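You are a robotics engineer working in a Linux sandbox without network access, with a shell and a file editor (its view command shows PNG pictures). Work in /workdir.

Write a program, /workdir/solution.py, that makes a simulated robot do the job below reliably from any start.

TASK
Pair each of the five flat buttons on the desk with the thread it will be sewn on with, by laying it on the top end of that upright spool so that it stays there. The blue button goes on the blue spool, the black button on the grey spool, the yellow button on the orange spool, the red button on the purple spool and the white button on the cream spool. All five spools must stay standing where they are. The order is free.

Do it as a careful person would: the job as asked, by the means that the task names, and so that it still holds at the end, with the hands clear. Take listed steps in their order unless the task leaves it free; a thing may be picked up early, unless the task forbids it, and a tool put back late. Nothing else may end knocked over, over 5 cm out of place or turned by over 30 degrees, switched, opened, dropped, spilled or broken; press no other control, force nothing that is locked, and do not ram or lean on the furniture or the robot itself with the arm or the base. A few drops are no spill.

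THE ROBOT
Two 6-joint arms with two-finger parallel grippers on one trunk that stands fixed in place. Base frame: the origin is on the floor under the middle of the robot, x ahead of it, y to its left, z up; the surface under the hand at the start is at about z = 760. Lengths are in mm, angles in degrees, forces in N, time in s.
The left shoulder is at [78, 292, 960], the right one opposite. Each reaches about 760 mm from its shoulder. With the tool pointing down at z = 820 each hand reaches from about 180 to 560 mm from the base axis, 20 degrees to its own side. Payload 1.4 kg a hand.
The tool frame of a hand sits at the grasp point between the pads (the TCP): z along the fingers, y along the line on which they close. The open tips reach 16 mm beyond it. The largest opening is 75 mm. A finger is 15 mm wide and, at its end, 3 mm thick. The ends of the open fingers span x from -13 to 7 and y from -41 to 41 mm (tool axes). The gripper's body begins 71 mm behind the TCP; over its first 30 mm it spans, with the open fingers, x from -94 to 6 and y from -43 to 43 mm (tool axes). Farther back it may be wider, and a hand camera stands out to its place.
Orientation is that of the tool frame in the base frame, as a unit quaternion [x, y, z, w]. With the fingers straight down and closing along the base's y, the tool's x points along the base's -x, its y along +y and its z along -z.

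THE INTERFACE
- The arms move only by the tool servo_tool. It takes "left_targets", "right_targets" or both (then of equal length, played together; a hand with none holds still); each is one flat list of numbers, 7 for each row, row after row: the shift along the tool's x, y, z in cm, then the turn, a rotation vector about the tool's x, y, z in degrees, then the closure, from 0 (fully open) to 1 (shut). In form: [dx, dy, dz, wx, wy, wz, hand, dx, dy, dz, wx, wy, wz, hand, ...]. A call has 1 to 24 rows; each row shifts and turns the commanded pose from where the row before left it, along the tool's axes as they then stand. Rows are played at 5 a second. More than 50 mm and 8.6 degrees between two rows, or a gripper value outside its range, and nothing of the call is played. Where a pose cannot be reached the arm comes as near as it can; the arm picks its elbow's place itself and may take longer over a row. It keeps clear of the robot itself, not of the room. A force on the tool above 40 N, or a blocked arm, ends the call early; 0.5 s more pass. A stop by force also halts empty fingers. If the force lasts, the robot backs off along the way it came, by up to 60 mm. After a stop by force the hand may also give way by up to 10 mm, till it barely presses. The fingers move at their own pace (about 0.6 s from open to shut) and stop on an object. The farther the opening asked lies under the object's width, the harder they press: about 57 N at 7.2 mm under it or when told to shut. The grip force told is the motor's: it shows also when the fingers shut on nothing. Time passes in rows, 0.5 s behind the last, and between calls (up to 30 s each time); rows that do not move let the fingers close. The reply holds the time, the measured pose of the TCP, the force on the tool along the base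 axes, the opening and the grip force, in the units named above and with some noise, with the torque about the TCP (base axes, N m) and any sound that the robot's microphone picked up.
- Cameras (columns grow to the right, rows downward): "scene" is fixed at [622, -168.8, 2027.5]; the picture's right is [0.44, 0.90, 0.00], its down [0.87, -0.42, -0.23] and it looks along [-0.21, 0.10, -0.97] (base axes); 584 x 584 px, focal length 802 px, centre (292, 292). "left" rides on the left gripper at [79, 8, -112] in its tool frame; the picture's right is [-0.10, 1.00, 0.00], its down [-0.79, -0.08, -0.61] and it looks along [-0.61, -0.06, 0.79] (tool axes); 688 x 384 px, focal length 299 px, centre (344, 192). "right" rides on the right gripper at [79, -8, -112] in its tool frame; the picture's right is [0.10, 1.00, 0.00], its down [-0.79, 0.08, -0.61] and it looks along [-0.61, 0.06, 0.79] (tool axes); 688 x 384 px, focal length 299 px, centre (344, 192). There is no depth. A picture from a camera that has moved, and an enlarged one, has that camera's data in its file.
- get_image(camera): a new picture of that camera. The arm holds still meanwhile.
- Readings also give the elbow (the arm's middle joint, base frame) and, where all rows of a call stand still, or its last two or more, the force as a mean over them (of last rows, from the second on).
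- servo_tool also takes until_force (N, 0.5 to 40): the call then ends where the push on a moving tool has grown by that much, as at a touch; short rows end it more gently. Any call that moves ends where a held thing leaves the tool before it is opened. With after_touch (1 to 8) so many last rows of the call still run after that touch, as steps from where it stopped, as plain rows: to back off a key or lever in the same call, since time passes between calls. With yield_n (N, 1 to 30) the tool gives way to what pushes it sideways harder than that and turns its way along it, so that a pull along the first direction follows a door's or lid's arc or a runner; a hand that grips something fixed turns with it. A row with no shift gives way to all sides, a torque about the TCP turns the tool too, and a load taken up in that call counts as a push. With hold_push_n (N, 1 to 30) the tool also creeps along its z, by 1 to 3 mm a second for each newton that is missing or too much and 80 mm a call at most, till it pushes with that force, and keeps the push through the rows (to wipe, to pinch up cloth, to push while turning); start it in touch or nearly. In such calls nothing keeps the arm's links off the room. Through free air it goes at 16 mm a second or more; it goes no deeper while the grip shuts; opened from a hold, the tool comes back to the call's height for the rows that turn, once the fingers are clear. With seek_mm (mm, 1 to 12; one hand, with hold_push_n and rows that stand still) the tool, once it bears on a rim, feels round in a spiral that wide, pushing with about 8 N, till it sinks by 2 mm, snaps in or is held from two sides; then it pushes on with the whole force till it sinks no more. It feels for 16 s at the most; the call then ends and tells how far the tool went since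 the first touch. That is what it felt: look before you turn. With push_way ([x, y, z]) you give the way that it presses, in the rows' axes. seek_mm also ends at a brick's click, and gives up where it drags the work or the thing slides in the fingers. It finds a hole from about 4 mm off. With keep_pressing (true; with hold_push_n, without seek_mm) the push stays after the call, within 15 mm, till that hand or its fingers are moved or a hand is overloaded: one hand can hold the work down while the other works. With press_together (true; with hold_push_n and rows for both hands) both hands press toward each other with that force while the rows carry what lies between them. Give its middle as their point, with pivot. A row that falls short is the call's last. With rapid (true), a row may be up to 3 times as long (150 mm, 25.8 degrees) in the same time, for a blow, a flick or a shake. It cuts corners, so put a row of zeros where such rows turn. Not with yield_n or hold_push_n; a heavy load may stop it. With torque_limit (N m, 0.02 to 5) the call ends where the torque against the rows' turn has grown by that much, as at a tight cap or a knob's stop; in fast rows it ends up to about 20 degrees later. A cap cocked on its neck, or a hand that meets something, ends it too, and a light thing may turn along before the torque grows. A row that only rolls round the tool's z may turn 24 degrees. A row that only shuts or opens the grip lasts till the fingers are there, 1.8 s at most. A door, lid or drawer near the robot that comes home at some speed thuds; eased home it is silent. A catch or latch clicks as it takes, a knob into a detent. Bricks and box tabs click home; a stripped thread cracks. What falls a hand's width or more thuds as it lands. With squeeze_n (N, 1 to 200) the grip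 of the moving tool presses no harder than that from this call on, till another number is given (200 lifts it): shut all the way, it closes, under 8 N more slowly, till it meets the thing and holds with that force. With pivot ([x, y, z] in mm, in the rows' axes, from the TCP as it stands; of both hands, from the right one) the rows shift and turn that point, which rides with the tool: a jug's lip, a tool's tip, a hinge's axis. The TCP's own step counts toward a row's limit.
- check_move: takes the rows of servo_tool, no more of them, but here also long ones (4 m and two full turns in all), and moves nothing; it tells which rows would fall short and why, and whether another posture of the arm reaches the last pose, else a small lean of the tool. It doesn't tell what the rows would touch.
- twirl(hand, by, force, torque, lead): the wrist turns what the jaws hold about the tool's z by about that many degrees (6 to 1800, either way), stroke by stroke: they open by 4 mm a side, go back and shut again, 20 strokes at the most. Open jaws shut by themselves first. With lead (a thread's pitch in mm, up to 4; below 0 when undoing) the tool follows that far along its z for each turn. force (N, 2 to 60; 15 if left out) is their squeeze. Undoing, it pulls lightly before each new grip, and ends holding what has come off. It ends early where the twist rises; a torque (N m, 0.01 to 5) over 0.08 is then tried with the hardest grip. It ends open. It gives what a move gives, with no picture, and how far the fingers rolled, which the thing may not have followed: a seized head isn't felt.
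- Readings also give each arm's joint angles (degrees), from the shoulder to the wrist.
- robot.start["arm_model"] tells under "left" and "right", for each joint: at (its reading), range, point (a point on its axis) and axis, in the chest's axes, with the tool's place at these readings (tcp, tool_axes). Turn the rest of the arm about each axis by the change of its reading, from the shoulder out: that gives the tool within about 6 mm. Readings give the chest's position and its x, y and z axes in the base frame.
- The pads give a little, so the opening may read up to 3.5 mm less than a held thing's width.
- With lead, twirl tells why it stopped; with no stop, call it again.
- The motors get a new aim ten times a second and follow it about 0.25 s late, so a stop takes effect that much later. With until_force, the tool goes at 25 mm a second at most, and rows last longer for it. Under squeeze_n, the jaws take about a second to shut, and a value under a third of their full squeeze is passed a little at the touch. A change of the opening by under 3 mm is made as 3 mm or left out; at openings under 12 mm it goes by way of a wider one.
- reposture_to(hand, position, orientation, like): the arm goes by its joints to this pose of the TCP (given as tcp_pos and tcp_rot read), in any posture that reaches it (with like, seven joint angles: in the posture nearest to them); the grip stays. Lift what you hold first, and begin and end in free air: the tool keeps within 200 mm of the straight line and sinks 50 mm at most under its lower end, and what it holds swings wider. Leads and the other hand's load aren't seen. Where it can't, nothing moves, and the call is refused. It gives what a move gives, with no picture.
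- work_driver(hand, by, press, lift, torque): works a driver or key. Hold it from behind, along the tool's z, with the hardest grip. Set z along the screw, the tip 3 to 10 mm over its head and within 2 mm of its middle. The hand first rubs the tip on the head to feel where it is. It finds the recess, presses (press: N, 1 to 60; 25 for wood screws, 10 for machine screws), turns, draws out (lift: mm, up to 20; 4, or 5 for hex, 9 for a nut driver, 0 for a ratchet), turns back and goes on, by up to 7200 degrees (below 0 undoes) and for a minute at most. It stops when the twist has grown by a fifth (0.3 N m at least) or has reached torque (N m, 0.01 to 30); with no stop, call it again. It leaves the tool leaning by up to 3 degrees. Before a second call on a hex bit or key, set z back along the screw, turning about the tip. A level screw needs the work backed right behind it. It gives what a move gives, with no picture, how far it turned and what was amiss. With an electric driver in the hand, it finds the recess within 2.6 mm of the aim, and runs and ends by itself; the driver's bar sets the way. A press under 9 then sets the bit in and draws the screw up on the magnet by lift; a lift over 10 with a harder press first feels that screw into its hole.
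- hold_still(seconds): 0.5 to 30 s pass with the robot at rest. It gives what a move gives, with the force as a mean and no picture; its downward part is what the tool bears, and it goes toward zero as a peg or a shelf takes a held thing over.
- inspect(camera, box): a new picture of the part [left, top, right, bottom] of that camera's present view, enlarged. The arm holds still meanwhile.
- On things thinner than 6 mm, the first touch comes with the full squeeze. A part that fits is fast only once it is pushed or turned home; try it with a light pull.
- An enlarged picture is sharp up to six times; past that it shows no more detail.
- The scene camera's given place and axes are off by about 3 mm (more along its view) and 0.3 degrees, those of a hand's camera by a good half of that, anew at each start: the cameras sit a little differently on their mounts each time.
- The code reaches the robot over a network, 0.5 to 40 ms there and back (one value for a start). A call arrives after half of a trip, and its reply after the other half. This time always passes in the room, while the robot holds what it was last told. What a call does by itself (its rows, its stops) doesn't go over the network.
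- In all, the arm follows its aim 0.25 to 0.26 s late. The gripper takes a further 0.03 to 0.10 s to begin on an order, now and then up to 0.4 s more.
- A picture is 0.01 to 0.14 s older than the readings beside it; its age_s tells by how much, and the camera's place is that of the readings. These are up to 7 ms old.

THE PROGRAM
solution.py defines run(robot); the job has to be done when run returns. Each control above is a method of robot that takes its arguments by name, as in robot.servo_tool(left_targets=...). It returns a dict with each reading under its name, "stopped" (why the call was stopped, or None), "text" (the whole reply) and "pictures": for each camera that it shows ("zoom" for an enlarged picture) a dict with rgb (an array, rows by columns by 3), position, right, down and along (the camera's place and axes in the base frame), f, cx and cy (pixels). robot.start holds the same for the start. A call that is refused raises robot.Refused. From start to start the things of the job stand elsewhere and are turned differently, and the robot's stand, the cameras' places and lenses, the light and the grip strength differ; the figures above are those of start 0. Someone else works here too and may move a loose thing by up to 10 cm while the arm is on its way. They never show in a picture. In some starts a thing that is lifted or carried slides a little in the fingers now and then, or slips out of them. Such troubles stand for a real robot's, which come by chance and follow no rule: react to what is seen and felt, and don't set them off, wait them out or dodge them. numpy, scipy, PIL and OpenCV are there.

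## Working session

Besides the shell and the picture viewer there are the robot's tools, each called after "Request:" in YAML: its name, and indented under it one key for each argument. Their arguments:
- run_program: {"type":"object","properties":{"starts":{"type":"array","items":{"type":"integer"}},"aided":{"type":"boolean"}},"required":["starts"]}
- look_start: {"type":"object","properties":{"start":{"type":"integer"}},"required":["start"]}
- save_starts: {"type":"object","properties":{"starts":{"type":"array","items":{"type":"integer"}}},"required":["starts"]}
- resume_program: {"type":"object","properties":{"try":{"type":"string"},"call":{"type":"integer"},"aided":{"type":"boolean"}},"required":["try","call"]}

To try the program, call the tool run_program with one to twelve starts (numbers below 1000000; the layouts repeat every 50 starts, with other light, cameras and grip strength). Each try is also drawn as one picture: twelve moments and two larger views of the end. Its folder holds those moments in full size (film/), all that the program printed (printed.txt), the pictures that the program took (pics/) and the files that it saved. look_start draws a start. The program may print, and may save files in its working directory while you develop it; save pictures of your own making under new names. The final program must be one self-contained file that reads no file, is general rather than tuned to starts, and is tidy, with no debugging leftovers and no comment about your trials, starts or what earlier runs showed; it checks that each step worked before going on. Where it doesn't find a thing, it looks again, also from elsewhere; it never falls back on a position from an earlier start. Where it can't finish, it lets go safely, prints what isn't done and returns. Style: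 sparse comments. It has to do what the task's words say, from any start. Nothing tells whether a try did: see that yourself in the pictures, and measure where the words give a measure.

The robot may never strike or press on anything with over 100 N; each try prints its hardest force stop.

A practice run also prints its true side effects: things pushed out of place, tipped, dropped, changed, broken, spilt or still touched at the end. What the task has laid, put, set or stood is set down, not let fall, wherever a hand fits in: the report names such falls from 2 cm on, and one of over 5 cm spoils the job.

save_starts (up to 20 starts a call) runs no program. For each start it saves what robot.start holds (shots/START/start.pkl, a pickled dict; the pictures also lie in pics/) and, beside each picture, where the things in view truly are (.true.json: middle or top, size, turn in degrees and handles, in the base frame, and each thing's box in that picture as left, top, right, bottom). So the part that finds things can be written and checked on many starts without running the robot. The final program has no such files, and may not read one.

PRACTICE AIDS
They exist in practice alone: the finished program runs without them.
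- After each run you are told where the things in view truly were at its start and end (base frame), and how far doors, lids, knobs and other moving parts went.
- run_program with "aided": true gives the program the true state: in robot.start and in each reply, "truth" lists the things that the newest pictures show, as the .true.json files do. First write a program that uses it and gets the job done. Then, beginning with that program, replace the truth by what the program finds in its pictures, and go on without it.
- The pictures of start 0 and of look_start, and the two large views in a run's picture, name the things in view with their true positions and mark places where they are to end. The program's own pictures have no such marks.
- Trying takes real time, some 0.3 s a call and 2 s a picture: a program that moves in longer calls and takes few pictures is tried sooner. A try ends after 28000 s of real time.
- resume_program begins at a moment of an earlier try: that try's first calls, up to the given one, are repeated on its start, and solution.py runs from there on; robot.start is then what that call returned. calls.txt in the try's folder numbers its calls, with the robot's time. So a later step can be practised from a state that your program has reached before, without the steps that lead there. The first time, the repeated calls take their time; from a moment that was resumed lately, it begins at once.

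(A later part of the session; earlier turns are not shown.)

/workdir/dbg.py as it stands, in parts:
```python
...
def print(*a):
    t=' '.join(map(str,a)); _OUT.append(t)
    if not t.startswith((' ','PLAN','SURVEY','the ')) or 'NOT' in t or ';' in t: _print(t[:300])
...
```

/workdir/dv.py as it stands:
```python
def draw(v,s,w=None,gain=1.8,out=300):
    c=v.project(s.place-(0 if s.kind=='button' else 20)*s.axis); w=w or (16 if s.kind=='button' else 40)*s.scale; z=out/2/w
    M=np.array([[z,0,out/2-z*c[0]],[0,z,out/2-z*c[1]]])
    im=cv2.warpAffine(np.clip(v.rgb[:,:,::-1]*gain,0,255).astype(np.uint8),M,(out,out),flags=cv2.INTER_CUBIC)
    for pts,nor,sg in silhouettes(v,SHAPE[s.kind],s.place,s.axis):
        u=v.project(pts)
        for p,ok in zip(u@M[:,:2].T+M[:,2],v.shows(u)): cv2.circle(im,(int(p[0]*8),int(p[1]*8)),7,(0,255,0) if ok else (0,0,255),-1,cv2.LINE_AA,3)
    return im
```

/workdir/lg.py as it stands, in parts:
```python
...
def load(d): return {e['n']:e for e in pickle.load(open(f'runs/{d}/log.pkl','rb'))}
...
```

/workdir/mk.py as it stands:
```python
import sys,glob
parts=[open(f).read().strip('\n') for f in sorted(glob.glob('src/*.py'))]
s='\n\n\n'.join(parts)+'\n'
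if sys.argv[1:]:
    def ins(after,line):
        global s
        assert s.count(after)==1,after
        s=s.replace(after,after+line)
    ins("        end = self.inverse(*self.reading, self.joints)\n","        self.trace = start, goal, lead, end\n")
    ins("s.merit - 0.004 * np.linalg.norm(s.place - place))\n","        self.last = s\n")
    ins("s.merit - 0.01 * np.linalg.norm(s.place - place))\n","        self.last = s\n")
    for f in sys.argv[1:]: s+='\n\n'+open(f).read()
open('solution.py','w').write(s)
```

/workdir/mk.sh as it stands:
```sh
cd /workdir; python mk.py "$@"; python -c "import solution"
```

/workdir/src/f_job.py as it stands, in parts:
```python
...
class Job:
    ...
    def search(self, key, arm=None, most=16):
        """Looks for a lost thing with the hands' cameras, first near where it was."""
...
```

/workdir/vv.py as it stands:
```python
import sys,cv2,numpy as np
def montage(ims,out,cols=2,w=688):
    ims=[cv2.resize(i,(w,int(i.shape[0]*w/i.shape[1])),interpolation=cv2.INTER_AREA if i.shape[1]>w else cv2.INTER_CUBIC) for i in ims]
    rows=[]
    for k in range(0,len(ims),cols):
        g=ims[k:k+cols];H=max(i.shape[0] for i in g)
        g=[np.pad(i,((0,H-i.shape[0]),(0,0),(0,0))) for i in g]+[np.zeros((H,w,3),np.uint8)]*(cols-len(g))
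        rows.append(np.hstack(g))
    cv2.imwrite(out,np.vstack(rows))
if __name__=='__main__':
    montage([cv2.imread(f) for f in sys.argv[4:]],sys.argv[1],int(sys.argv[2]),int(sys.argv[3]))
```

```bash
cd /workdir && grep -l "left the tool" runs/*/printed.txt; f=$(grep -l "left the tool" runs/019*/printed.txt); d=$(dirname $f); cat $f; grep -n -B28 -A6 "left the tool" $d/log.txt | cut -c1-190 | head -70
```

```text
runs/010_start1/printed.txt
runs/019_start60/printed.txt
runs/029_start162/printed.txt
!!!! servo_tool t: 40.4
left_tcp_pos: [226.2, 504.4, 977.9]
left_tcp_rot: [-0.423, 0.906, 0.006, 0.002]
left_force: [0.0, -1.9, 0.2]
left_mean force: [-0.76, -1.88, -0.74]
left_ft_torque: [0.04, 0.04, 0.05]
left_opening: 75.0
left_finger_force: 0.0
left_joint angles: [-50.5, 7.2, 0.0, 97.3, 75.0, 90
INJ drop at [ 466.7 -269.   863.5]
blue button: the fingers do not hold the button by its rim
INJ refuse; coming in again
INJ refuse; coming in again
INJ refuse; coming in again
INJ refuse; coming in again
black button: INJ refuse
yellow button: the yellow button is not where it was
INJ tilt red 6
INJ tilt red 6
INJ tilt white 0
INJ tilt white 0
!!!! servo_tool t: 429.7
left_tcp_pos: [223.9, 503.5, 974.3]
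left_tcp_rot: [-0.426, 0.904, -0.009, -0.017]
left_force: [-1.3, 0.3, 0.3]
left_mean force: [-0.79, -1.04, -0.41]
left_ft_torque: [-0.01, -0.02, 0.01]
left_opening: 74.8
left_finger_force: 0.0
left_joint angles: [-51.1, 9.2, 0.0, 96.3, 76.
black button: the right arm did not get there: stopped in row 5 (right hand): the held thing left the tool; the commanded pose is now the measured one
INJ spool map moved to [555.4 -97.5 818. ]
the orange spool has moved; coming in again
end real 685 t 587.0
747-  step to [ 439.3 -180.1  759.4] miss[-0.5 -0.4  2.5] rot[-0.1  0.3 -0. ] F[-2.1, -0.1, 4.0]
748-  step to [ 439.3 -180.1  756.9] miss[-0.5 -0.3  4.8] rot[-0.1  0.3 -0. ] F[-3.0, -1.6, 4.3]
749-  step to [ 439.3 -180.1  760.5] miss[-0.4 -0.4  1.6] rot[-0.   0.3 -0. ] F[0.5, -0.8, 2.8]
750-   #128 ok  black button [ 439.4 -179.5  761.8] lean[-0.6 -0.4] sup[100] vis[100] m0.52 col[-99 -10 -17] mv[0.1 0.1]
751-   #128 dshift[-0.  -0.6  0.1] dtw[-0.  -0.1 -0. ] shift[ 2.8 -0.   0.8] sd[0.9 1.  0.8 0.6 0.6 0.7]
752-   target in tool [ 1.3  0.8 16.4] tip z 1.2
753-  gap 0 -> 20.5 force 21.7 
754-   #129 HELD [ 2.7 -0.  15.8] axis[-12.1   0.1 -56. ] fit[ 2.4  0.  16.3] [-12.4  -0.1] open 20.5 sup0.86 m0.45
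755-  step to [ 436.1 -180.6  861.9] miss[-1.2 -0.5 -4.5] rot[-0.2  0.4  0.1] F[-0.3, -0.6, -2.3]
756-   #130 HELD [ 2.5  0.  16. ] axis[-11.8   0.1 -56.1] fit[ 2.7 -0.  15.7] [-11.3  -0.1] open 20.5 sup0.92 m0.70
757-!!!! servo_tool t: 429.7
758-left_tcp_pos: [223.9, 503.5, 974.3]
759-left_tcp_rot: [-0.426, 0.904, -0.009, -0.017]
760-left_force: [-1.3, 0.3, 0.3]
761-left_mean force: [-0.79, -1.04, -0.41]
762-left_ft_torque: [-0.01, -0.02, 0.01]
763-left_opening: 74.8
764-left_finger_force: 0.0
765-left_joint angles: [-51.1, 9.2, 0.0, 96.3, 76.7, 89.9, -0.6]
766-left_elbow: [99.0, 348.9, 1221.1]
767-right_tcp_pos: [473.0, -119.1, 879.1]
768-right_tcp_rot: [-0.082, 0.99, 0.013, 0.118]
769-right_force: [0.2, -0.8, -0.8]
770-right_mean force: [-6.12, -3.32, -0.87]
771-right_ft_torque: [-0.01, -0.01, 0.03]
772-right_opening: 0.0
773-right_finger_force: 0.2
774-right_joint angles: [23.4, 39.5, 
775:black button: the right arm did not get there: stopped in row 5 (right hand): the held thing left the tool; the commanded pose is now the measured one
776-  gap 34.0 -> 34.1 force 0.1 
777-  travel right to [ 390.9 -155.8  910. ] miss[ 2.   0.8 -3.8] t=432.9
778-  travel right to [ 225 -500  960] miss[-1.3  2.4 -3.2] t=436.8
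779-    seen orange spool [559.1  -9.2 818. ] lean[-0.4  0.1] sup[ 85 100  98  78] vis[100 100 100 100] m0.64 col[-23  57  72]
780-    seen grey spool [ 476.  -116.8  818. ] lean[-0.3  0. ] sup[100 100  93  90] vis[100 100 100 100] m0.63 col[-51  -5 -11]
781-    seen yellow button [ 356.7 -163.7  761.9] lean[0.2 0.2] sup[100] vis[100] m0.79 col[49 13 72]
```

```bash
cd /workdir && grep -h -A0 "gap 0 ->" runs/0[12]*/log.txt | awk '{print $4, $6}' | python -c "
import sys,numpy as np
A=np.array([l.split() for l in sys.stdin],float); print(len(A)); print(np.percentile(A,[0,1,5,25,50,75,95,100],axis=0))"
```

```text
Traceback (most recent call last):
  File "<string>", line 3, in <module>
    A=np.array([l.split() for l in sys.stdin],float); print(len(A)); print(np.percentile(A,[0,1,5,25,50,75,95,100],axis=0))
ValueError: setting an array element with a sequence. The requested array has an inhomogeneous shape after 1 dimensions. The detected shape was (739,) + inhomogeneous part.
```

```bash
cd /workdir && cat > t40.py <<'E'
import re,glob,numpy as np
np.set_printoptions(suppress=True,precision=2,linewidth=200)
num=r'[-\d. e]+'
eye=np.array([79,0,-112.])
R=[];starts=set()
for f in sorted(glob.glob('runs/0[12]*/log.txt')):
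    if int(f[5:8])<12: continue
    starts.add(f.split('/')[1])
    seq=[];name=None;force=None
    def flush():
        if len(seq)>1:
            P=np.array([s[0] for s in seq]); ray=(P[0]-eye)/np.linalg.norm(P[0]-eye); side=np.cross([0,1,0],ray)
            d=(P-P[0])@side; ax=np.array([s[1] for s in seq]); op=np.array([s[2] for s in seq])
            R.append((f.split('/')[1],name,force,d,ax-ax[0],op,seq[0][3]))
    for l in open(f):
        m=re.match(r'PLAN (\w+) \w+ (\d+)',l)
        if m: nm=m.group(1)+m.group(2)
        if l.startswith('  gap 0 ->'):
            flush(); seq=[]; name=nm; force=l.split()[5]
        m=re.search(rf'HELD \[({num})\] axis\[{num}\] fit\[({num})\] \[({num})\] open ([\d.]+) sup([\d.]+) m([\d.]+)',l)
        if m and float(m.group(5))>0.7: seq.append((np.array(m.group(2).split(),float),float(m.group(3).split()[0]),float(m.group(4)),np.array(m.group(1).split(),float)))
    flush()
print(len(R),len(starts))
mx=np.array([np.abs(r[3]).max() for r in R]); print(np.percentile(mx,[50,75,90,95,99,100]))
print('force',np.percentile([float(r[2]) for r in R],[0,5,50,95,100]),'open',np.percentile([r[5][0] for r in R],[0,5,50,95,100]))
for r,m in zip(R,mx):
    if m>0.9 or np.abs(r[4]).max()>9: print(*r)
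E
python t40.py
```

```text
323 63
[0.19 0.32 0.53 0.66 1.27 1.83]
force [20.4 20.8 22.1 26.1 27.2] open [20.  20.4 20.6 20.9 21. ]
012_start13 yellow36 22.6 [0.   0.91 0.5  0.86 0.58] [ 0.   2.7 -0.3  2.7  3.1] [20.7 20.7 20.7 20.7 20.7] [ 4.4  0.1 15.1]
015_start25 black12 22.4 [0.   0.26 0.12 1.52 1.83] [ 0.  -1.8  0.2 -0.7 -1. ] [20.5 20.5 20.5 20.4 20.4] [ 4.7  0.1 15.5]
015_start66 blue12 21.5 [0.   1.15 1.   0.97 1.02] [0.  0.3 0.4 0.3 0.6] [20.5 20.5 20.5 20.5 20.5] [ 1.1 -0.  15.8]
015_start79 black12 23.3 [ 0.   -0.05 -0.12 -0.19 -1.29 -0.15 -0.17] [ 0.   0.5  1.3  1.6 -8.   0.9  0.4] [20.6 20.6 20.6 20.6 20.6 20.6 20.6] [ 1.1  0.1 16.3]
018_start22 black12 22.7 [ 0.   -0.06 -0.18 -0.1   1.07 -0.01 -1.18] [ 0.   0.9  1.6  0.5  6.4  1.3 -8.3] [20.5 20.5 20.5 20.5 20.5 20.5 20.5] [ 3.9  0.1 15.8]
020_start66 yellow30 22.7 [0.   0.27 1.58 0.8  0.18 0.23] [ 0.   3.1 -7.6  1.4  4.8  3.5] [20.7 20.7 20.7 20.7 20.7 20.7] [ 4.8 -0.  15.3]
028_start119 blue42 22.4 [ 0.   -0.25  1.59  1.65  1.54] [ 0.  -0.2 -0.6 -0.7 -0.9] [20.5 20.5 20.4 20.4 20.4] [ 5.4 -0.1 16. ]
```

```bash
cd /workdir && mkdir -p src_029 && cp src/* src_029/ && sh mk.sh dbg.py && cd runs/029_start162/pics && python - <<'E'
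import cv2,numpy as np
names=['388','389','391','394','395','398']
ims=[]
for n in names:
    im=cv2.imread(f'{n}_zoom.png'); im=cv2.resize(im,(458,256)); im=np.clip(im*1.6,0,255).astype(np.uint8)
    cv2.putText(im,n,(5,20),0,0.7,(0,255,255),2); ims.append(im)
cv2.imwrite('/workdir/m162b.png',np.vstack([np.hstack(ims[i:i+3]) for i in (0,3)]))
E
```

```text
(no output)
```

View /workdir/m162b.png

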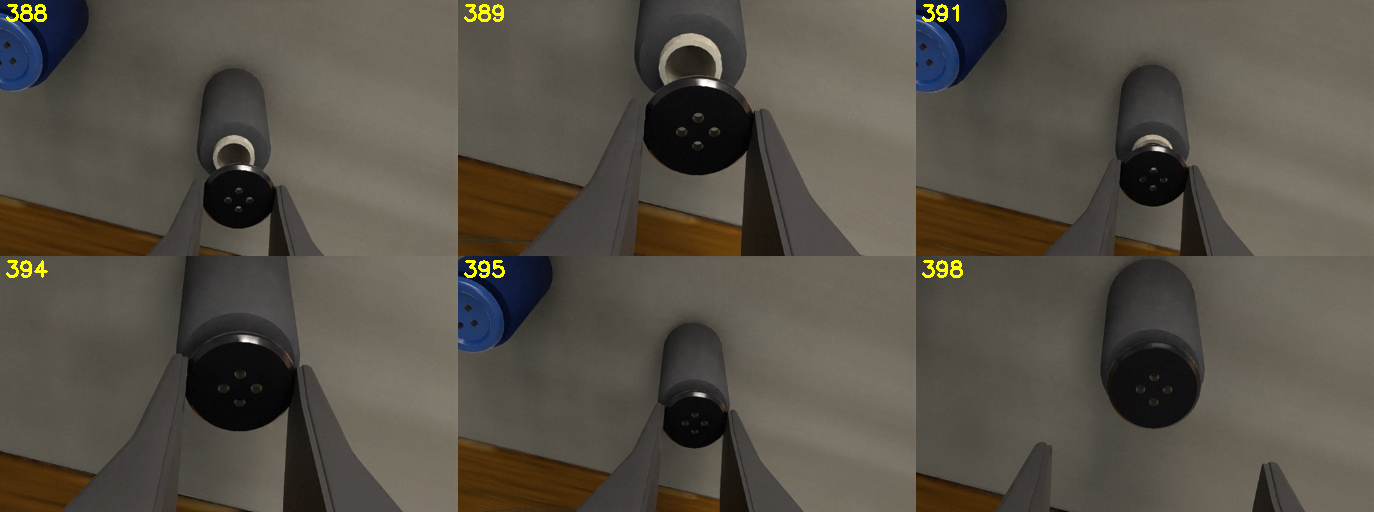

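Request:
run_program:
  starts: [162]
  aided: true

```text
start 162: the program ran to its end; ended at 305 s after 317 calls; force stops 0; side effects: none; picture: runs/030_start162/film.png
truly, at the start (base frame, mm): button middle [337.0, -227.0, 762.0], turned 28.0 degrees; thread spool middle [420.0, -240.0, 789.0], turned -110.0 degrees; button middle [376.0, -136.0, 762.0], turned -35.0 degrees; thread spool middle [432.0, -167.0, 789.0], turned 33.0 degrees; button middle [397.0, -67.0, 762.0], turned 7.0 degrees; thread spool middle [483.0, 25.0, 789.0], turned 135.0 degrees; button middle [299.0, 138.0, 762.0], turned -86.0 degrees; thread spool middle [433.0, 115.0, 789.0], turned 128.0 degrees; button middle [294.0, 287.0, 762.0], turned -108.0 degrees; thread spool middle [443.0, 199.0, 789.0], turned -119.0 degrees; sewing thread middle [585.0, -268.0, 760.0]; pair of shorts middle [667.0, -46.0, 766.0], its own corners [[589.0, 87.0, 761.0], [575.0, 91.0, 761.0], [605.0, -271.0, 762.0], [555.0, -148.0, 762.0]], 56% lying open
truly, at the end (base frame, mm): button middle [420.0, -240.0, 820.0], turned 25.0 degrees; thread spool middle [420.0, -240.0, 789.0], turned -110.0 degrees; button middle [433.0, -167.0, 820.0], turned -64.0 degrees; thread spool middle [432.0, -167.0, 789.0], turned 33.0 degrees; button middle [482.0, 25.0, 820.0], turned 15.0 degrees; thread spool middle [483.0, 25.0, 789.0], turned 135.0 degrees; button middle [433.0, 115.0, 820.0], turned -81.0 degrees; thread spool middle [433.0, 115.0, 789.0], turned 128.0 degrees; button middle [444.0, 200.0, 820.0], turned -114.0 degrees; thread spool middle [443.0, 199.0, 789.0], turned -119.0 degrees; wrist strap middle [576.0, -430.0, 762.0]; charging cable plug middle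 [625.0, -448.0, 763.0], turned -54.0 degrees
end real 396 t 298.1
```

```bash
cd /workdir && grep -E "CALIB|PLAN|HELD|gap 0" runs/030_start162/log.txt | head -24 | cut -c1-170; cat runs/029_start162/pics/120_zoom.json; cat > t41.py <<'E'
from lg import *
import json
st=None
d='runs/029_start162/pics/'
def pic(n):
    j=json.load(open(d+n+'.json')); j['rgb']=cv2.imread(d+n+'.png')[:,:,::-1]; return j
ims=[]
for n in ['120_zoom','123_zoom','045_zoom','047_zoom']:
    p=pic(n); im=np.clip(p['rgb'][:,:,::-1]*2.0,0,255).astype(np.uint8)
    # common frame: same ray of the unzoomed camera
    M=np.array([[1500/p['f'],0,-1500/p['f']*p['cx']+330],[0,1500/p['f'],-1500/p['f']*p['cy']+420]])
    ims.append(cv2.warpAffine(im,M,(680,380),flags=cv2.INTER_CUBIC)); print(n,p['f'],p['cx'],p['cy'])
for im in ims:
    for y in range(0,380,40): cv2.line(im,(0,y),(680,y),(0,160,0),1)
cv2.imwrite('m162c.png',np.vstack([np.hstack(ims[:2]),np.hstack(ims[2:])]))
E
python t41.py
```

```text
PLAN blue right 12 9 real 20
  #1 CALIB right True [ 1.6 -2.3 -2.7]
PLAN blue right 12 9 real 25
  gap 0 -> 20.5 force 21.8 
   #10 HELD [ 2.4  0.  15.8] axis[-11.3   0.1 -56.2] fit[ 2.6 -0.  15.3] [-10.7   0.3] open 20.5 sup0.94 m0.48
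   #11 HELD [ 2.6  0.1 15.8] axis[-11.2  -0.  -56.2] fit[ 2.6  0.1 15.7] [-11.   -0.2] open 20.5 sup0.94 m0.60
   #13 HELD [ 2.4  0.1 15.8] axis[-10.8  -0.  -56.3] fit[ 2.6  0.1 15.5] [-9.9  0. ] open 20.5 sup0.92 m0.66
   #15 HELD [ 2.5  0.1 15.8] axis[-10.5   0.  -56.3] fit[ 2.6  0.1 15.5] [-9.9  0.1] open 20.5 sup0.94 m0.64
   #17 HELD [ 2.6  0.  15.8] axis[-10.7  -0.1 -56.3] fit[ 3.  -0.  15.2] [-11.   -0.2] open 20.5 sup0.94 m0.63
PLAN black right 12 40 real 86
PLAN black right 12 40 real 91
  gap 0 -> 20.5 force 21.8 
   #27 HELD [ 1.5  0.1 16.1] axis[-11.1  -0.  -56.2] fit[ 1.2  0.1 16.7] [-9.8  0.1] open 20.5 sup0.88 m0.44
   #28 HELD [ 1.7  0.  16.1] axis[-11.   -0.1 -56.2] fit[ 1.7  0.1 16.2] [-10.9  -0.2] open 20.5 sup0.91 m0.65
   #30 HELD [ 1.6  0.  16.1] axis[-10.7   0.  -56.3] fit[ 2.  -0.  15.4] [-10.2   0.1] open 20.5 sup0.89 m0.59
   #33 HELD [ 1.6  0.  16.1] axis[-10.4   0.1 -56.3] fit[ 1.6  0.  16.1] [-9.7  0.3] open 20.5 sup0.88 m0.55
   #35 HELD [ 1.8  0.2 16.1] axis[-10.7   0.3 -56.3] fit[ 2.   0.2 15.8] [-11.3   0.8] open 20.5 sup0.91 m0.50
PLAN yellow left 18 -28 real 153
  #38 CALIB left True [ 3.1 -2.7 -1.4]
PLAN yellow left 18 -28 real 160
  gap 0 -> 20.7 force 21.6 
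   #46 HELD [ 3.6  0.1 15.5] axis[-17.8  -0.2 -54.5] fit[ 4.   0.1 14.8] [-17.5  -0.3] open 20.7 sup0.91 m0.56
   #47 HELD [ 3.6  0.  15.5] axis[-17.2  -0.4 -54.7] fit[ 3.5  0.  15.7] [-15.8  -0.9] open 20.7 sup0.91 m0.64
   #49 HELD [ 3.6  0.1 15.5] axis[-16.7  -0.5 -54.8] fit[ 3.8  0.1 15.2] [-15.8  -0.6] open 20.7 sup0.94 m0.60
{"position": [310.3, -205.7, 869.8], "right": [-0.7582, 0.6503, -0.0471], "down": [0.3901, 0.5105, 0.7664], "along": [0.5224, 0.5627, -0.6407], "f": 1180.9, "cx": 344.2, "cy": 336.6, "age_s": 0.074}120_zoom 1180.9 344.2 336.6
123_zoom 1179.7 343.0 338.2
045_zoom 1179.7 344.0 337.4
047_zoom 1183.3 344.2 332.9
```

View /workdir/m162c.png

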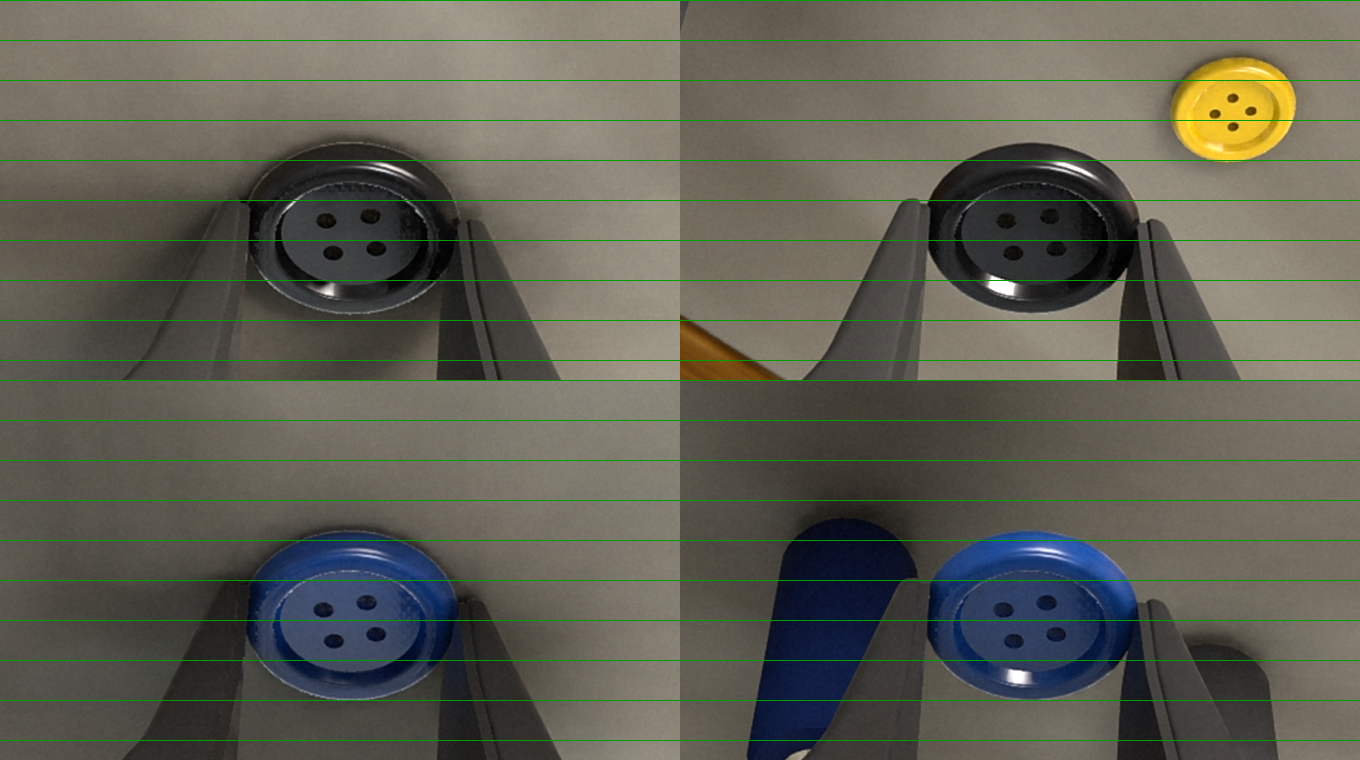

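```bash
cd /workdir && sh mk.sh && md5sum solution.py runs/029_start162/solution.py && ls runs | sed 's/.*start//' | sort -n | uniq | awk '$1>=130' | tr '\n' ' '
```

```text
3920f471ec9db09dc0c4974867333fb5  solution.py
3920f471ec9db09dc0c4974867333fb5  runs/029_start162/solution.py
130 131 147 149 151 154 156 161 162 163 165 166 170 172 173 177 179 197 
```

Request:
run_program:
  starts: [132,133,134,135,136,137,138,139,140,141,142,143]

```text
start 132: the program ran to its end; ended at 329 s after 351 calls; force stops 0; side effects: none; picture: runs/031_start132/film.png
truly, at the start (base frame, mm): button middle [418.0, -285.0, 762.0], turned -173.0 degrees; thread spool middle [515.0, -241.0, 789.0], turned -61.0 degrees; button middle [328.0, -181.0, 762.0], turned 51.0 degrees; thread spool middle [490.0, -136.0, 789.0], turned -92.0 degrees; button middle [370.0, -103.0, 762.0], turned -145.0 degrees; thread spool middle [501.0, -9.0, 789.0], turned 69.0 degrees; button middle [341.0, 114.0, 762.0], turned -14.0 degrees; thread spool middle [500.0, 80.0, 789.0], turned -90.0 degrees; button middle [468.0, 157.0, 762.0], turned 51.0 degrees; thread spool middle [504.0, 195.0, 789.0], turned -54.0 degrees
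truly, at the end (base frame, mm): button middle [514.0, -241.0, 820.0], turned -170.0 degrees; thread spool middle [515.0, -241.0, 789.0], turned -61.0 degrees; button middle [490.0, -137.0, 820.0], turned 62.0 degrees; thread spool middle [490.0, -136.0, 789.0], turned -92.0 degrees; button middle [500.0, -10.0, 820.0], turned -143.0 degrees; thread spool middle [501.0, -9.0, 789.0], turned 69.0 degrees; button middle [501.0, 80.0, 820.0], turned -10.0 degrees; thread spool middle [500.0, 80.0, 789.0], turned -90.0 degrees; button middle [504.0, 196.0, 820.0], turned 15.0 degrees; thread spool middle [504.0, 195.0, 789.0], turned -54.0 degrees
black button: the black button has moved
the blue button lies on the blue spool
the black button lies on the grey spool
the yellow button lies on the orange spool
the red button lies on the purple spool
the white button lies on the cream spool

start 133: the program ran to its end; ended at 337 s after 377 calls; force stops 0; side effects: none; picture: runs/031_start133/film.png
truly, at the start (base frame, mm): button middle [360.0, -319.0, 762.0], turned 87.0 degrees; thread spool middle [464.0, -251.0, 789.0], turned -117.0 degrees; button middle [358.0, -206.0, 762.0], turned -28.0 degrees; thread spool middle [436.0, -195.0, 789.0], turned -3.0 degrees; button middle [384.0, -106.0, 762.0], turned -2.0 degrees; thread spool middle [519.0, -74.0, 789.0], turned 13.0 degrees; button middle [282.0, 86.0, 762.0], turned -59.0 degrees; thread spool middle [445.0, 89.0, 789.0], turned 3.0 degrees; button middle [370.0, 239.0, 762.0], turned -116.0 degrees; thread spool middle [431.0, 207.0, 789.0], turned 102.0 degrees; sewing thread middle [585.0, -318.0, 760.0]; wrist strap middle [576.0, -480.0, 762.0]; charging cable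 plug middle [625.0, -498.0, 763.0], turned -54.0 degrees; pair of shorts middle [667.0, -96.0, 766.0], its own corners [[589.0, 37.0, 761.0], [575.0, 41.0, 761.0], [605.0, -321.0, 762.0], [555.0, -198.0, 762.0]], 56% lying open
truly, at the end (base frame, mm): button middle [465.0, -251.0, 820.0], turned 97.0 degrees; thread spool middle [464.0, -251.0, 789.0], turned -117.0 degrees; button middle [435.0, -195.0, 820.0], turned -30.0 degrees; thread spool middle [436.0, -195.0, 789.0], turned -3.0 degrees; button middle [519.0, -75.0, 820.0], turned -6.0 degrees; thread spool middle [519.0, -74.0, 789.0], turned 13.0 degrees; button middle [446.0, 89.0, 820.0], turned -42.0 degrees; thread spool middle [445.0, 89.0, 789.0], turned 3.0 degrees; button middle [432.0, 208.0, 820.0], turned -111.0 degrees; thread spool middle [431.0, 207.0, 789.0], turned 102.0 degrees; wrist strap middle [576.0, -480.0, 762.0]; charging cable plug middle [625.0, -498.0, 763.0], turned -54.0 degrees; sewing thread middle [585.0, -318.0, 760.0]
blue button: the blue button is not where it was
the blue button lies on the blue spool
the black button lies on the grey spool
the yellow button lies on the orange spool
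the red button lies on the purple spool
the white button lies on the cream spool

start 134: the program ran to its end; ended at 399 s after 378 calls; force stops 0; side effects: none; picture: runs/031_start134/film.png
truly, at the start (base frame, mm): button middle [346.0, -242.0, 762.0], turned 174.0 degrees; thread spool middle [510.0, -260.0, 789.0], turned -90.0 degrees; button middle [348.0, -132.0, 762.0], turned -24.0 degrees; thread spool middle [488.0, -128.0, 789.0], turned 176.0 degrees; button middle [405.0, -106.0, 762.0], turned 124.0 degrees; thread spool middle [543.0, -10.0, 789.0], turned -88.0 degrees; button middle [376.0, 83.0, 762.0], turned 97.0 degrees; thread spool middle [486.0, 140.0, 789.0], turned 151.0 degrees; button middle [385.0, 162.0, 762.0], turned -151.0 degrees; thread spool middle [435.0, 218.0, 789.0], turned 171.0 degrees; sewing thread middle [635.0, -318.0, 760.0]
truly, at the end (base frame, mm): button middle [509.0, -260.0, 820.0], turned 171.0 degrees; thread spool middle [510.0, -260.0, 789.0], turned -90.0 degrees; button middle [487.0, -128.0, 820.0], turned -29.0 degrees; thread spool middle [488.0, -128.0, 789.0], turned 176.0 degrees; button middle [543.0, -9.0, 820.0], turned 140.0 degrees; thread spool middle [543.0, -10.0, 789.0], turned -88.0 degrees; button middle [486.0, 140.0, 820.0], turned 106.0 degrees; thread spool middle [486.0, 140.0, 789.0], turned 151.0 degrees; button middle [435.0, 218.0, 820.0], turned -143.0 degrees; thread spool middle [435.0, 218.0, 789.0], turned 171.0 degrees
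yellow button: the yellow button has moved
the left hand cannot bring the button level over the cream spool; coming in again
the left hand cannot bring the button level over the cream spool; coming in again
the left hand cannot bring the button level over the cream spool; coming in again
the left hand cannot bring the button level over the cream spool; coming in again
white button: the left hand cannot bring the button level over the cream spool
the blue button lies on the blue spool
the black button lies on the grey spool
the yellow button lies on the orange spool
the red button lies on the purple spool
the white button lies on the cream spool

start 135: the program ran to its end; ended at 305 s after 316 calls; force stops 0; side effects: none; picture: runs/031_start135/film.png
truly, at the start (base frame, mm): button middle [332.0, -354.0, 762.0], turned 49.0 degrees; thread spool middle [415.0, -279.0, 789.0], turned -127.0 degrees; button middle [357.0, -166.0, 762.0], turned -174.0 degrees; thread spool middle [430.0, -164.0, 789.0], turned 39.0 degrees; button middle [266.0, -84.0, 762.0], turned 50.0 degrees; thread spool middle [489.0, -80.0, 789.0], turned -60.0 degrees; button middle [277.0, 97.0, 762.0], turned -59.0 degrees; thread spool middle [452.0, 92.0, 789.0], turned -106.0 degrees; button middle [390.0, 177.0, 762.0], turned -126.0 degrees; thread spool middle [467.0, 155.0, 789.0], turned 133.0 degrees; sewing thread middle [585.0, -318.0, 760.0]; wrist strap middle [576.0, -480.0, 762.0]; pair of shorts middle [667.0, -96.0, 766.0], its own corners [[589.0, 37.0, 761.0], [575.0, 41.0, 761.0], [605.0, -321.0, 762.0], [555.0, -198.0, 762.0]], 56% lying open
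truly, at the end (base frame, mm): button middle [415.0, -279.0, 820.0], turned 57.0 degrees; thread spool middle [415.0, -279.0, 789.0], turned -127.0 degrees; button middle [430.0, -165.0, 820.0], turned -174.0 degrees; thread spool middle [430.0, -164.0, 789.0], turned 39.0 degrees; button middle [488.0, -81.0, 820.0], turned 31.0 degrees; thread spool middle [489.0, -80.0, 789.0], turned -60.0 degrees; button middle [453.0, 92.0, 820.0], turned -42.0 degrees; thread spool middle [452.0, 92.0, 789.0], turned -106.0 degrees; button middle [467.0, 155.0, 820.0], turned -126.0 degrees; thread spool middle [467.0, 155.0, 789.0], turned 133.0 degrees; wrist strap middle [576.0, -480.0, 762.0]
the blue button lies on the blue spool
the black button lies on the grey spool
the yellow button lies on the orange spool
the red button lies on the purple spool
the white button lies on the cream spool

start 136: the program ran to its end; ended at 317 s after 329 calls; force stops 0; side effects: none; picture: runs/031_start136/film.png
truly, at the start (base frame, mm): button middle [393.0, -332.0, 762.0], turned 138.0 degrees; thread spool middle [510.0, -260.0, 789.0], turned -90.0 degrees; button middle [309.0, -156.0, 762.0], turned -160.0 degrees; thread spool middle [515.0, -191.0, 789.0], turned -155.0 degrees; button middle [442.0, -119.0, 762.0], turned -147.0 degrees; thread spool middle [549.0, -89.0, 789.0], turned 98.0 degrees; button middle [326.0, 60.0, 762.0], turned -166.0 degrees; thread spool middle [505.0, 84.0, 789.0], turned 122.0 degrees; button middle [448.0, 151.0, 762.0], turned 73.0 degrees; thread spool middle [520.0, 147.0, 789.0], turned 144.0 degrees; sewing thread middle [635.0, -318.0, 760.0]; wrist strap middle [626.0, -480.0, 762.0]; pair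 of shorts middle [717.0, -96.0, 766.0], its own corners [[639.0, 37.0, 761.0], [625.0, 41.0, 761.0], [655.0, -321.0, 762.0], [605.0, -197.0, 762.0]], 56% lying open; charging cable plug middle [675.0, -498.0, 763.0], turned -54.0 degrees
truly, at the end (base frame, mm): button middle [511.0, -260.0, 820.0], turned 145.0 degrees; thread spool middle [510.0, -260.0, 789.0], turned -90.0 degrees; button middle [516.0, -191.0, 820.0], turned -172.0 degrees; thread spool middle [515.0, -191.0, 789.0], turned -155.0 degrees; button middle [550.0, -90.0, 820.0], turned -145.0 degrees; thread spool middle [549.0, -89.0, 789.0], turned 98.0 degrees; button middle [504.0, 85.0, 820.0], turned -158.0 degrees; thread spool middle [505.0, 84.0, 789.0], turned 122.0 degrees; button middle [519.0, 148.0, 820.0], turned 74.0 degrees; thread spool middle [520.0, 147.0, 789.0], turned 144.0 degrees
red button: the red button has moved
the blue button lies on the blue spool
the black button lies on the grey spool
the yellow button lies on the orange spool
the red button lies on the purple spool
the white button lies on the cream spool

start 137: the program ran to its end; ended at 300 s after 299 calls; force stops 0; side effects: none; picture: runs/031_start137/film.png
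truly, at the start (base frame, mm): button middle [442.0, -248.0, 762.0], turned 160.0 degrees; thread spool middle [498.0, -183.0, 789.0], turned 85.0 degrees; button middle [336.0, -106.0, 762.0], turned 77.0 degrees; thread spool middle [492.0, -133.0, 789.0], turned 6.0 degrees; button middle [464.0, -75.0, 762.0], turned 172.0 degrees; thread spool middle [497.0, 9.0, 789.0], turned 166.0 degrees; button middle [389.0, 147.0, 762.0], turned -178.0 degrees; thread spool middle [512.0, 131.0, 789.0], turned 155.0 degrees; button middle [389.0, 299.0, 762.0], turned 35.0 degrees; thread spool middle [493.0, 253.0, 789.0], turned 86.0 degrees; sewing thread middle [635.0, -268.0, 760.0]; pair of shorts middle [717.0, -46.0, 766.0], its own corners [[639.0, 87.0, 761.0], [625.0, 91.0, 761.0], [655.0, -271.0, 762.0], [605.0, -148.0, 762.0]], 56% lying open; wrist strap middle [626.0, -430.0, 762.0]
truly, at the end (base frame, mm): button middle [498.0, -184.0, 820.0], turned 165.0 degrees; thread spool middle [498.0, -183.0, 789.0], turned 85.0 degrees; button middle [491.0, -133.0, 820.0], turned 67.0 degrees; thread spool middle [492.0, -133.0, 789.0], turned 6.0 degrees; button middle [497.0, 8.0, 820.0], turned 176.0 degrees; thread spool middle [497.0, 9.0, 789.0], turned 166.0 degrees; button middle [512.0, 131.0, 820.0], turned -175.0 degrees; thread spool middle [512.0, 131.0, 789.0], turned 155.0 degrees; button middle [494.0, 252.0, 820.0], turned 31.0 degrees; thread spool middle [493.0, 253.0, 789.0], turned 86.0 degrees
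the blue button lies on the blue spool
the black button lies on the grey spool
the yellow button lies on the orange spool
the red button lies on the purple spool
the white button lies on the cream spool

start 138: the program ran to its end; ended at 338 s after 343 calls; force stops 0; side effects: none; picture: runs/031_start138/film.png
truly, at the start (base frame, mm): button middle [347.0, -195.0, 762.0], turned 68.0 degrees; thread spool middle [484.0, -239.0, 789.0], turned -44.0 degrees; button middle [316.0, -115.0, 762.0], turned -154.0 degrees; thread spool middle [485.0, -88.0, 789.0], turned -162.0 degrees; button middle [392.0, -60.0, 762.0], turned 110.0 degrees; thread spool middle [546.0, 12.0, 789.0], turned 98.0 degrees; button middle [332.0, 158.0, 762.0], turned -48.0 degrees; thread spool middle [488.0, 135.0, 789.0], turned 69.0 degrees; button middle [464.0, 231.0, 762.0], turned -99.0 degrees; thread spool middle [497.0, 263.0, 789.0], turned 149.0 degrees; sewing thread middle [635.0, -268.0, 760.0]; pair of shorts middle [717.0, -46.0, 766.0], its own corners [[639.0, 87.0, 761.0], [625.0, 91.0, 761.0], [655.0, -271.0, 762.0], [605.0, -148.0, 762.0]], 56% lying open; wrist strap middle [626.0, -430.0, 762.0]
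truly, at the end (base frame, mm): button middle [484.0, -239.0, 820.0], turned 61.0 degrees; thread spool middle [484.0, -239.0, 789.0], turned -44.0 degrees; button middle [485.0, -88.0, 820.0], turned -162.0 degrees; thread spool middle [485.0, -88.0, 789.0], turned -162.0 degrees; button middle [547.0, 12.0, 820.0], turned 113.0 degrees; thread spool middle [546.0, 12.0, 789.0], turned 98.0 degrees; button middle [487.0, 135.0, 820.0], turned -39.0 degrees; thread spool middle [488.0, 135.0, 789.0], turned 69.0 degrees; button middle [498.0, 263.0, 820.0], turned -131.0 degrees; thread spool middle [497.0, 263.0, 789.0], turned 149.0 degrees
red button: the red button is not where it was
the blue button lies on the blue spool
the black button lies on the grey spool
the yellow button lies on the orange spool
the red button lies on the purple spool
the white button lies on the cream spool

start 139: the program ran to its end; ended at 276 s after 275 calls; force stops 0; side effects: none; picture: runs/031_start139/film.png
truly, at the start (base frame, mm): button middle [320.0, -238.0, 762.0], turned 138.0 degrees; thread spool middle [516.0, -200.0, 789.0], turned -112.0 degrees; button middle [416.0, -128.0, 762.0], turned -53.0 degrees; thread spool middle [483.0, -89.0, 789.0], turned -28.0 degrees; button middle [347.0, -71.0, 762.0], turned 64.0 degrees; thread spool middle [469.0, 5.0, 789.0], turned -19.0 degrees; button middle [427.0, 167.0, 762.0], turned -136.0 degrees; thread spool middle [497.0, 141.0, 789.0], turned -79.0 degrees; button middle [330.0, 321.0, 762.0], turned 177.0 degrees; thread spool middle [531.0, 221.0, 789.0], turned -16.0 degrees; sewing thread middle [635.0, -268.0, 760.0]; pair of shorts middle [717.0, -46.0, 766.0], its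 own corners [[639.0, 87.0, 761.0], [625.0, 91.0, 761.0], [655.0, -271.0, 762.0], [605.0, -147.0, 762.0]], 56% lying open
truly, at the end (base frame, mm): button middle [516.0, -199.0, 820.0], turned 137.0 degrees; thread spool middle [516.0, -200.0, 789.0], turned -112.0 degrees; button middle [482.0, -89.0, 820.0], turned -60.0 degrees; thread spool middle [483.0, -89.0, 789.0], turned -28.0 degrees; button middle [469.0, 5.0, 820.0], turned 75.0 degrees; thread spool middle [469.0, 5.0, 789.0], turned -19.0 degrees; button middle [496.0, 142.0, 820.0], turned -129.0 degrees; thread spool middle [497.0, 141.0, 789.0], turned -79.0 degrees; button middle [531.0, 221.0, 820.0], turned 171.0 degrees; thread spool middle [531.0, 221.0, 789.0], turned -16.0 degrees
the blue button lies on the blue spool
the black button lies on the grey spool
the yellow button lies on the orange spool
the red button lies on the purple spool
the white button lies on the cream spool

start 140: the program ran to its end; ended at 331 s after 323 calls; force stops 0; side effects: none; picture: runs/031_start140/film.png
truly, at the start (base frame, mm): button middle [401.0, -211.0, 762.0], turned -75.0 degrees; thread spool middle [560.0, -210.0, 789.0], turned -90.0 degrees; button middle [398.0, -150.0, 762.0], turned -171.0 degrees; thread spool middle [548.0, -106.0, 789.0], turned 66.0 degrees; button middle [360.0, -66.0, 762.0], turned 156.0 degrees; thread spool middle [565.0, 28.0, 789.0], turned -64.0 degrees; button middle [470.0, 145.0, 762.0], turned 135.0 degrees; thread spool middle [553.0, 105.0, 789.0], turned -109.0 degrees; button middle [388.0, 294.0, 762.0], turned 37.0 degrees; thread spool middle [529.0, 250.0, 789.0], turned -31.0 degrees; sewing thread middle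 [685.0, -268.0, 760.0]; wrist strap middle [676.0, -430.0, 762.0]
truly, at the end (base frame, mm): button middle [560.0, -211.0, 820.0], turned -77.0 degrees; thread spool middle [560.0, -210.0, 789.0], turned -90.0 degrees; button middle [547.0, -107.0, 820.0], turned -172.0 degrees; thread spool middle [548.0, -106.0, 789.0], turned 66.0 degrees; button middle [565.0, 29.0, 820.0], turned 162.0 degrees; thread spool middle [565.0, 28.0, 789.0], turned -64.0 degrees; button middle [551.0, 106.0, 820.0], turned 135.0 degrees; thread spool middle [553.0, 105.0, 789.0], turned -109.0 degrees; button middle [528.0, 250.0, 820.0], turned 33.0 degrees; thread spool middle [529.0, 250.0, 789.0], turned -31.0 degrees
the blue button lies on the blue spool
the black button lies on the grey spool
the yellow button lies on the orange spool
the red button lies on the purple spool
the white button lies on the cream spool

start 141: the program ran to its end; ended at 322 s after 318 calls; force stops 0; side effects: none; picture: runs/031_start141/film.png
truly, at the start (base frame, mm): button middle [308.0, -293.0, 762.0], turned 121.0 degrees; thread spool middle [501.0, -311.0, 789.0], turned -10.0 degrees; button middle [421.0, -198.0, 762.0], turned 101.0 degrees; thread spool middle [501.0, -156.0, 789.0], turned -135.0 degrees; button middle [371.0, -134.0, 762.0], turned -14.0 degrees; thread spool middle [544.0, -68.0, 789.0], turned 123.0 degrees; button middle [393.0, 77.0, 762.0], turned 13.0 degrees; thread spool middle [512.0, 79.0, 789.0], turned -23.0 degrees; button middle [419.0, 161.0, 762.0], turned -11.0 degrees; thread spool middle [466.0, 220.0, 789.0], turned 73.0 degrees; sewing thread middle [635.0, -318.0, 760.0]; wrist strap middle [626.0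, -480.0, 762.0]; pair of shorts middle [717.0, -96.0, 766.0], its own corners [[639.0, 37.0, 761.0], [625.0, 41.0, 761.0], [655.0, -321.0, 762.0], [605.0, -198.0, 762.0]], 56% lying open
truly, at the end (base frame, mm): button middle [501.0, -311.0, 820.0], turned 126.0 degrees; thread spool middle [501.0, -311.0, 789.0], turned -10.0 degrees; button middle [500.0, -156.0, 820.0], turned 103.0 degrees; thread spool middle [501.0, -156.0, 789.0], turned -135.0 degrees; button middle [545.0, -68.0, 820.0], turned -13.0 degrees; thread spool middle [544.0, -68.0, 789.0], turned 123.0 degrees; button middle [512.0, 80.0, 820.0], turned 17.0 degrees; thread spool middle [512.0, 79.0, 789.0], turned -23.0 degrees; button middle [466.0, 221.0, 820.0], turned -5.0 degrees; thread spool middle [466.0, 220.0, 789.0], turned 73.0 degrees; wrist strap middle [626.0, -480.0, 762.0]
blue button: the blue button has moved
the blue button lies on the blue spool
the black button lies on the grey spool
the yellow button lies on the orange spool
the red button lies on the purple spool
the white button lies on the cream spool

start 142: the program ran to its end; ended at 330 s after 311 calls; force stops 0; side effects: none; picture: runs/031_start142/film.png
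truly, at the start (base frame, mm): button middle [394.0, -304.0, 762.0], turned -174.0 degrees; thread spool middle [557.0, -244.0, 789.0], turned 88.0 degrees; button middle [451.0, -148.0, 762.0], turned 57.0 degrees; thread spool middle [545.0, -130.0, 789.0], turned 14.0 degrees; button middle [479.0, -112.0, 762.0], turned 9.0 degrees; thread spool middle [584.0, -35.0, 789.0], turned 9.0 degrees; button middle [458.0, 106.0, 762.0], turned 45.0 degrees; thread spool middle [581.0, 61.0, 789.0], turned 163.0 degrees; button middle [414.0, 122.0, 762.0], turned 68.0 degrees; thread spool middle [533.0, 231.0, 789.0], turned 139.0 degrees
truly, at the end (base frame, mm): button middle [556.0, -244.0, 820.0], turned -171.0 degrees; thread spool middle [557.0, -244.0, 789.0], turned 88.0 degrees; button middle [543.0, -131.0, 820.0], turned 56.0 degrees; thread spool middle [545.0, -130.0, 789.0], turned 14.0 degrees; button middle [584.0, -35.0, 820.0], turned 12.0 degrees; thread spool middle [584.0, -35.0, 789.0], turned 9.0 degrees; button middle [582.0, 60.0, 820.0], turned 45.0 degrees; thread spool middle [581.0, 61.0, 789.0], turned 163.0 degrees; button middle [533.0, 231.0, 820.0], turned 78.0 degrees; thread spool middle [533.0, 231.0, 789.0], turned 139.0 degrees
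the blue button lies on the blue spool
the black button lies on the grey spool
the yellow button lies on the orange spool
the red button lies on the purple spool
the white button lies on the cream spool

start 143: the program ran to its end; ended at 289 s after 286 calls; force stops 0; side effects: none; picture: runs/031_start143/film.png
truly, at the start (base frame, mm): button middle [353.0, -275.0, 762.0], turned -164.0 degrees; thread spool middle [434.0, -303.0, 789.0], turned 136.0 degrees; button middle [357.0, -198.0, 762.0], turned 126.0 degrees; thread spool middle [454.0, -180.0, 789.0], turned -22.0 degrees; button middle [319.0, -111.0, 762.0], turned 92.0 degrees; thread spool middle [427.0, -45.0, 789.0], turned -121.0 degrees; button middle [285.0, 139.0, 762.0], turned -128.0 degrees; thread spool middle [454.0, 84.0, 789.0], turned 31.0 degrees; button middle [352.0, 240.0, 762.0], turned -148.0 degrees; thread spool middle [475.0, 216.0, 789.0], turned -107.0 degrees; sewing thread middle [585.0, -318.0, 760.0]; pair of shorts middle [667.0, -96.0, 766.0], its own corners [[589.0, 37.0, 761.0], [575.0, 41.0, 761.0], [605.0, -321.0, 762.0], [555.0, -198.0, 762.0]], 56% lying open; wrist strap middle [576.0, -480.0, 762.0]
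truly, at the end (base frame, mm): button middle [434.0, -304.0, 820.0], turned -167.0 degrees; thread spool middle [434.0, -303.0, 789.0], turned 136.0 degrees; button middle [453.0, -181.0, 820.0], turned 126.0 degrees; thread spool middle [454.0, -180.0, 789.0], turned -22.0 degrees; button middle [426.0, -46.0, 820.0], turned 92.0 degrees; thread spool middle [427.0, -45.0, 789.0], turned -121.0 degrees; button middle [454.0, 84.0, 820.0], turned -123.0 degrees; thread spool middle [454.0, 84.0, 789.0], turned 31.0 degrees; button middle [474.0, 216.0, 820.0], turned -148.0 degrees; thread spool middle [475.0, 216.0, 789.0], turned -107.0 degrees; wrist strap middle [576.0, -480.0, 762.0]; charging cable plug middle [625.0, -498.0, 763.0], turned -54.0 degrees; sewing thread middle [585.0, -318.0, 760.0]
the blue button lies on the blue spool
the black button lies on the grey spool
the yellow button lies on the orange spool
the red button lies on the purple spool
the white button lies on the cream spool
```

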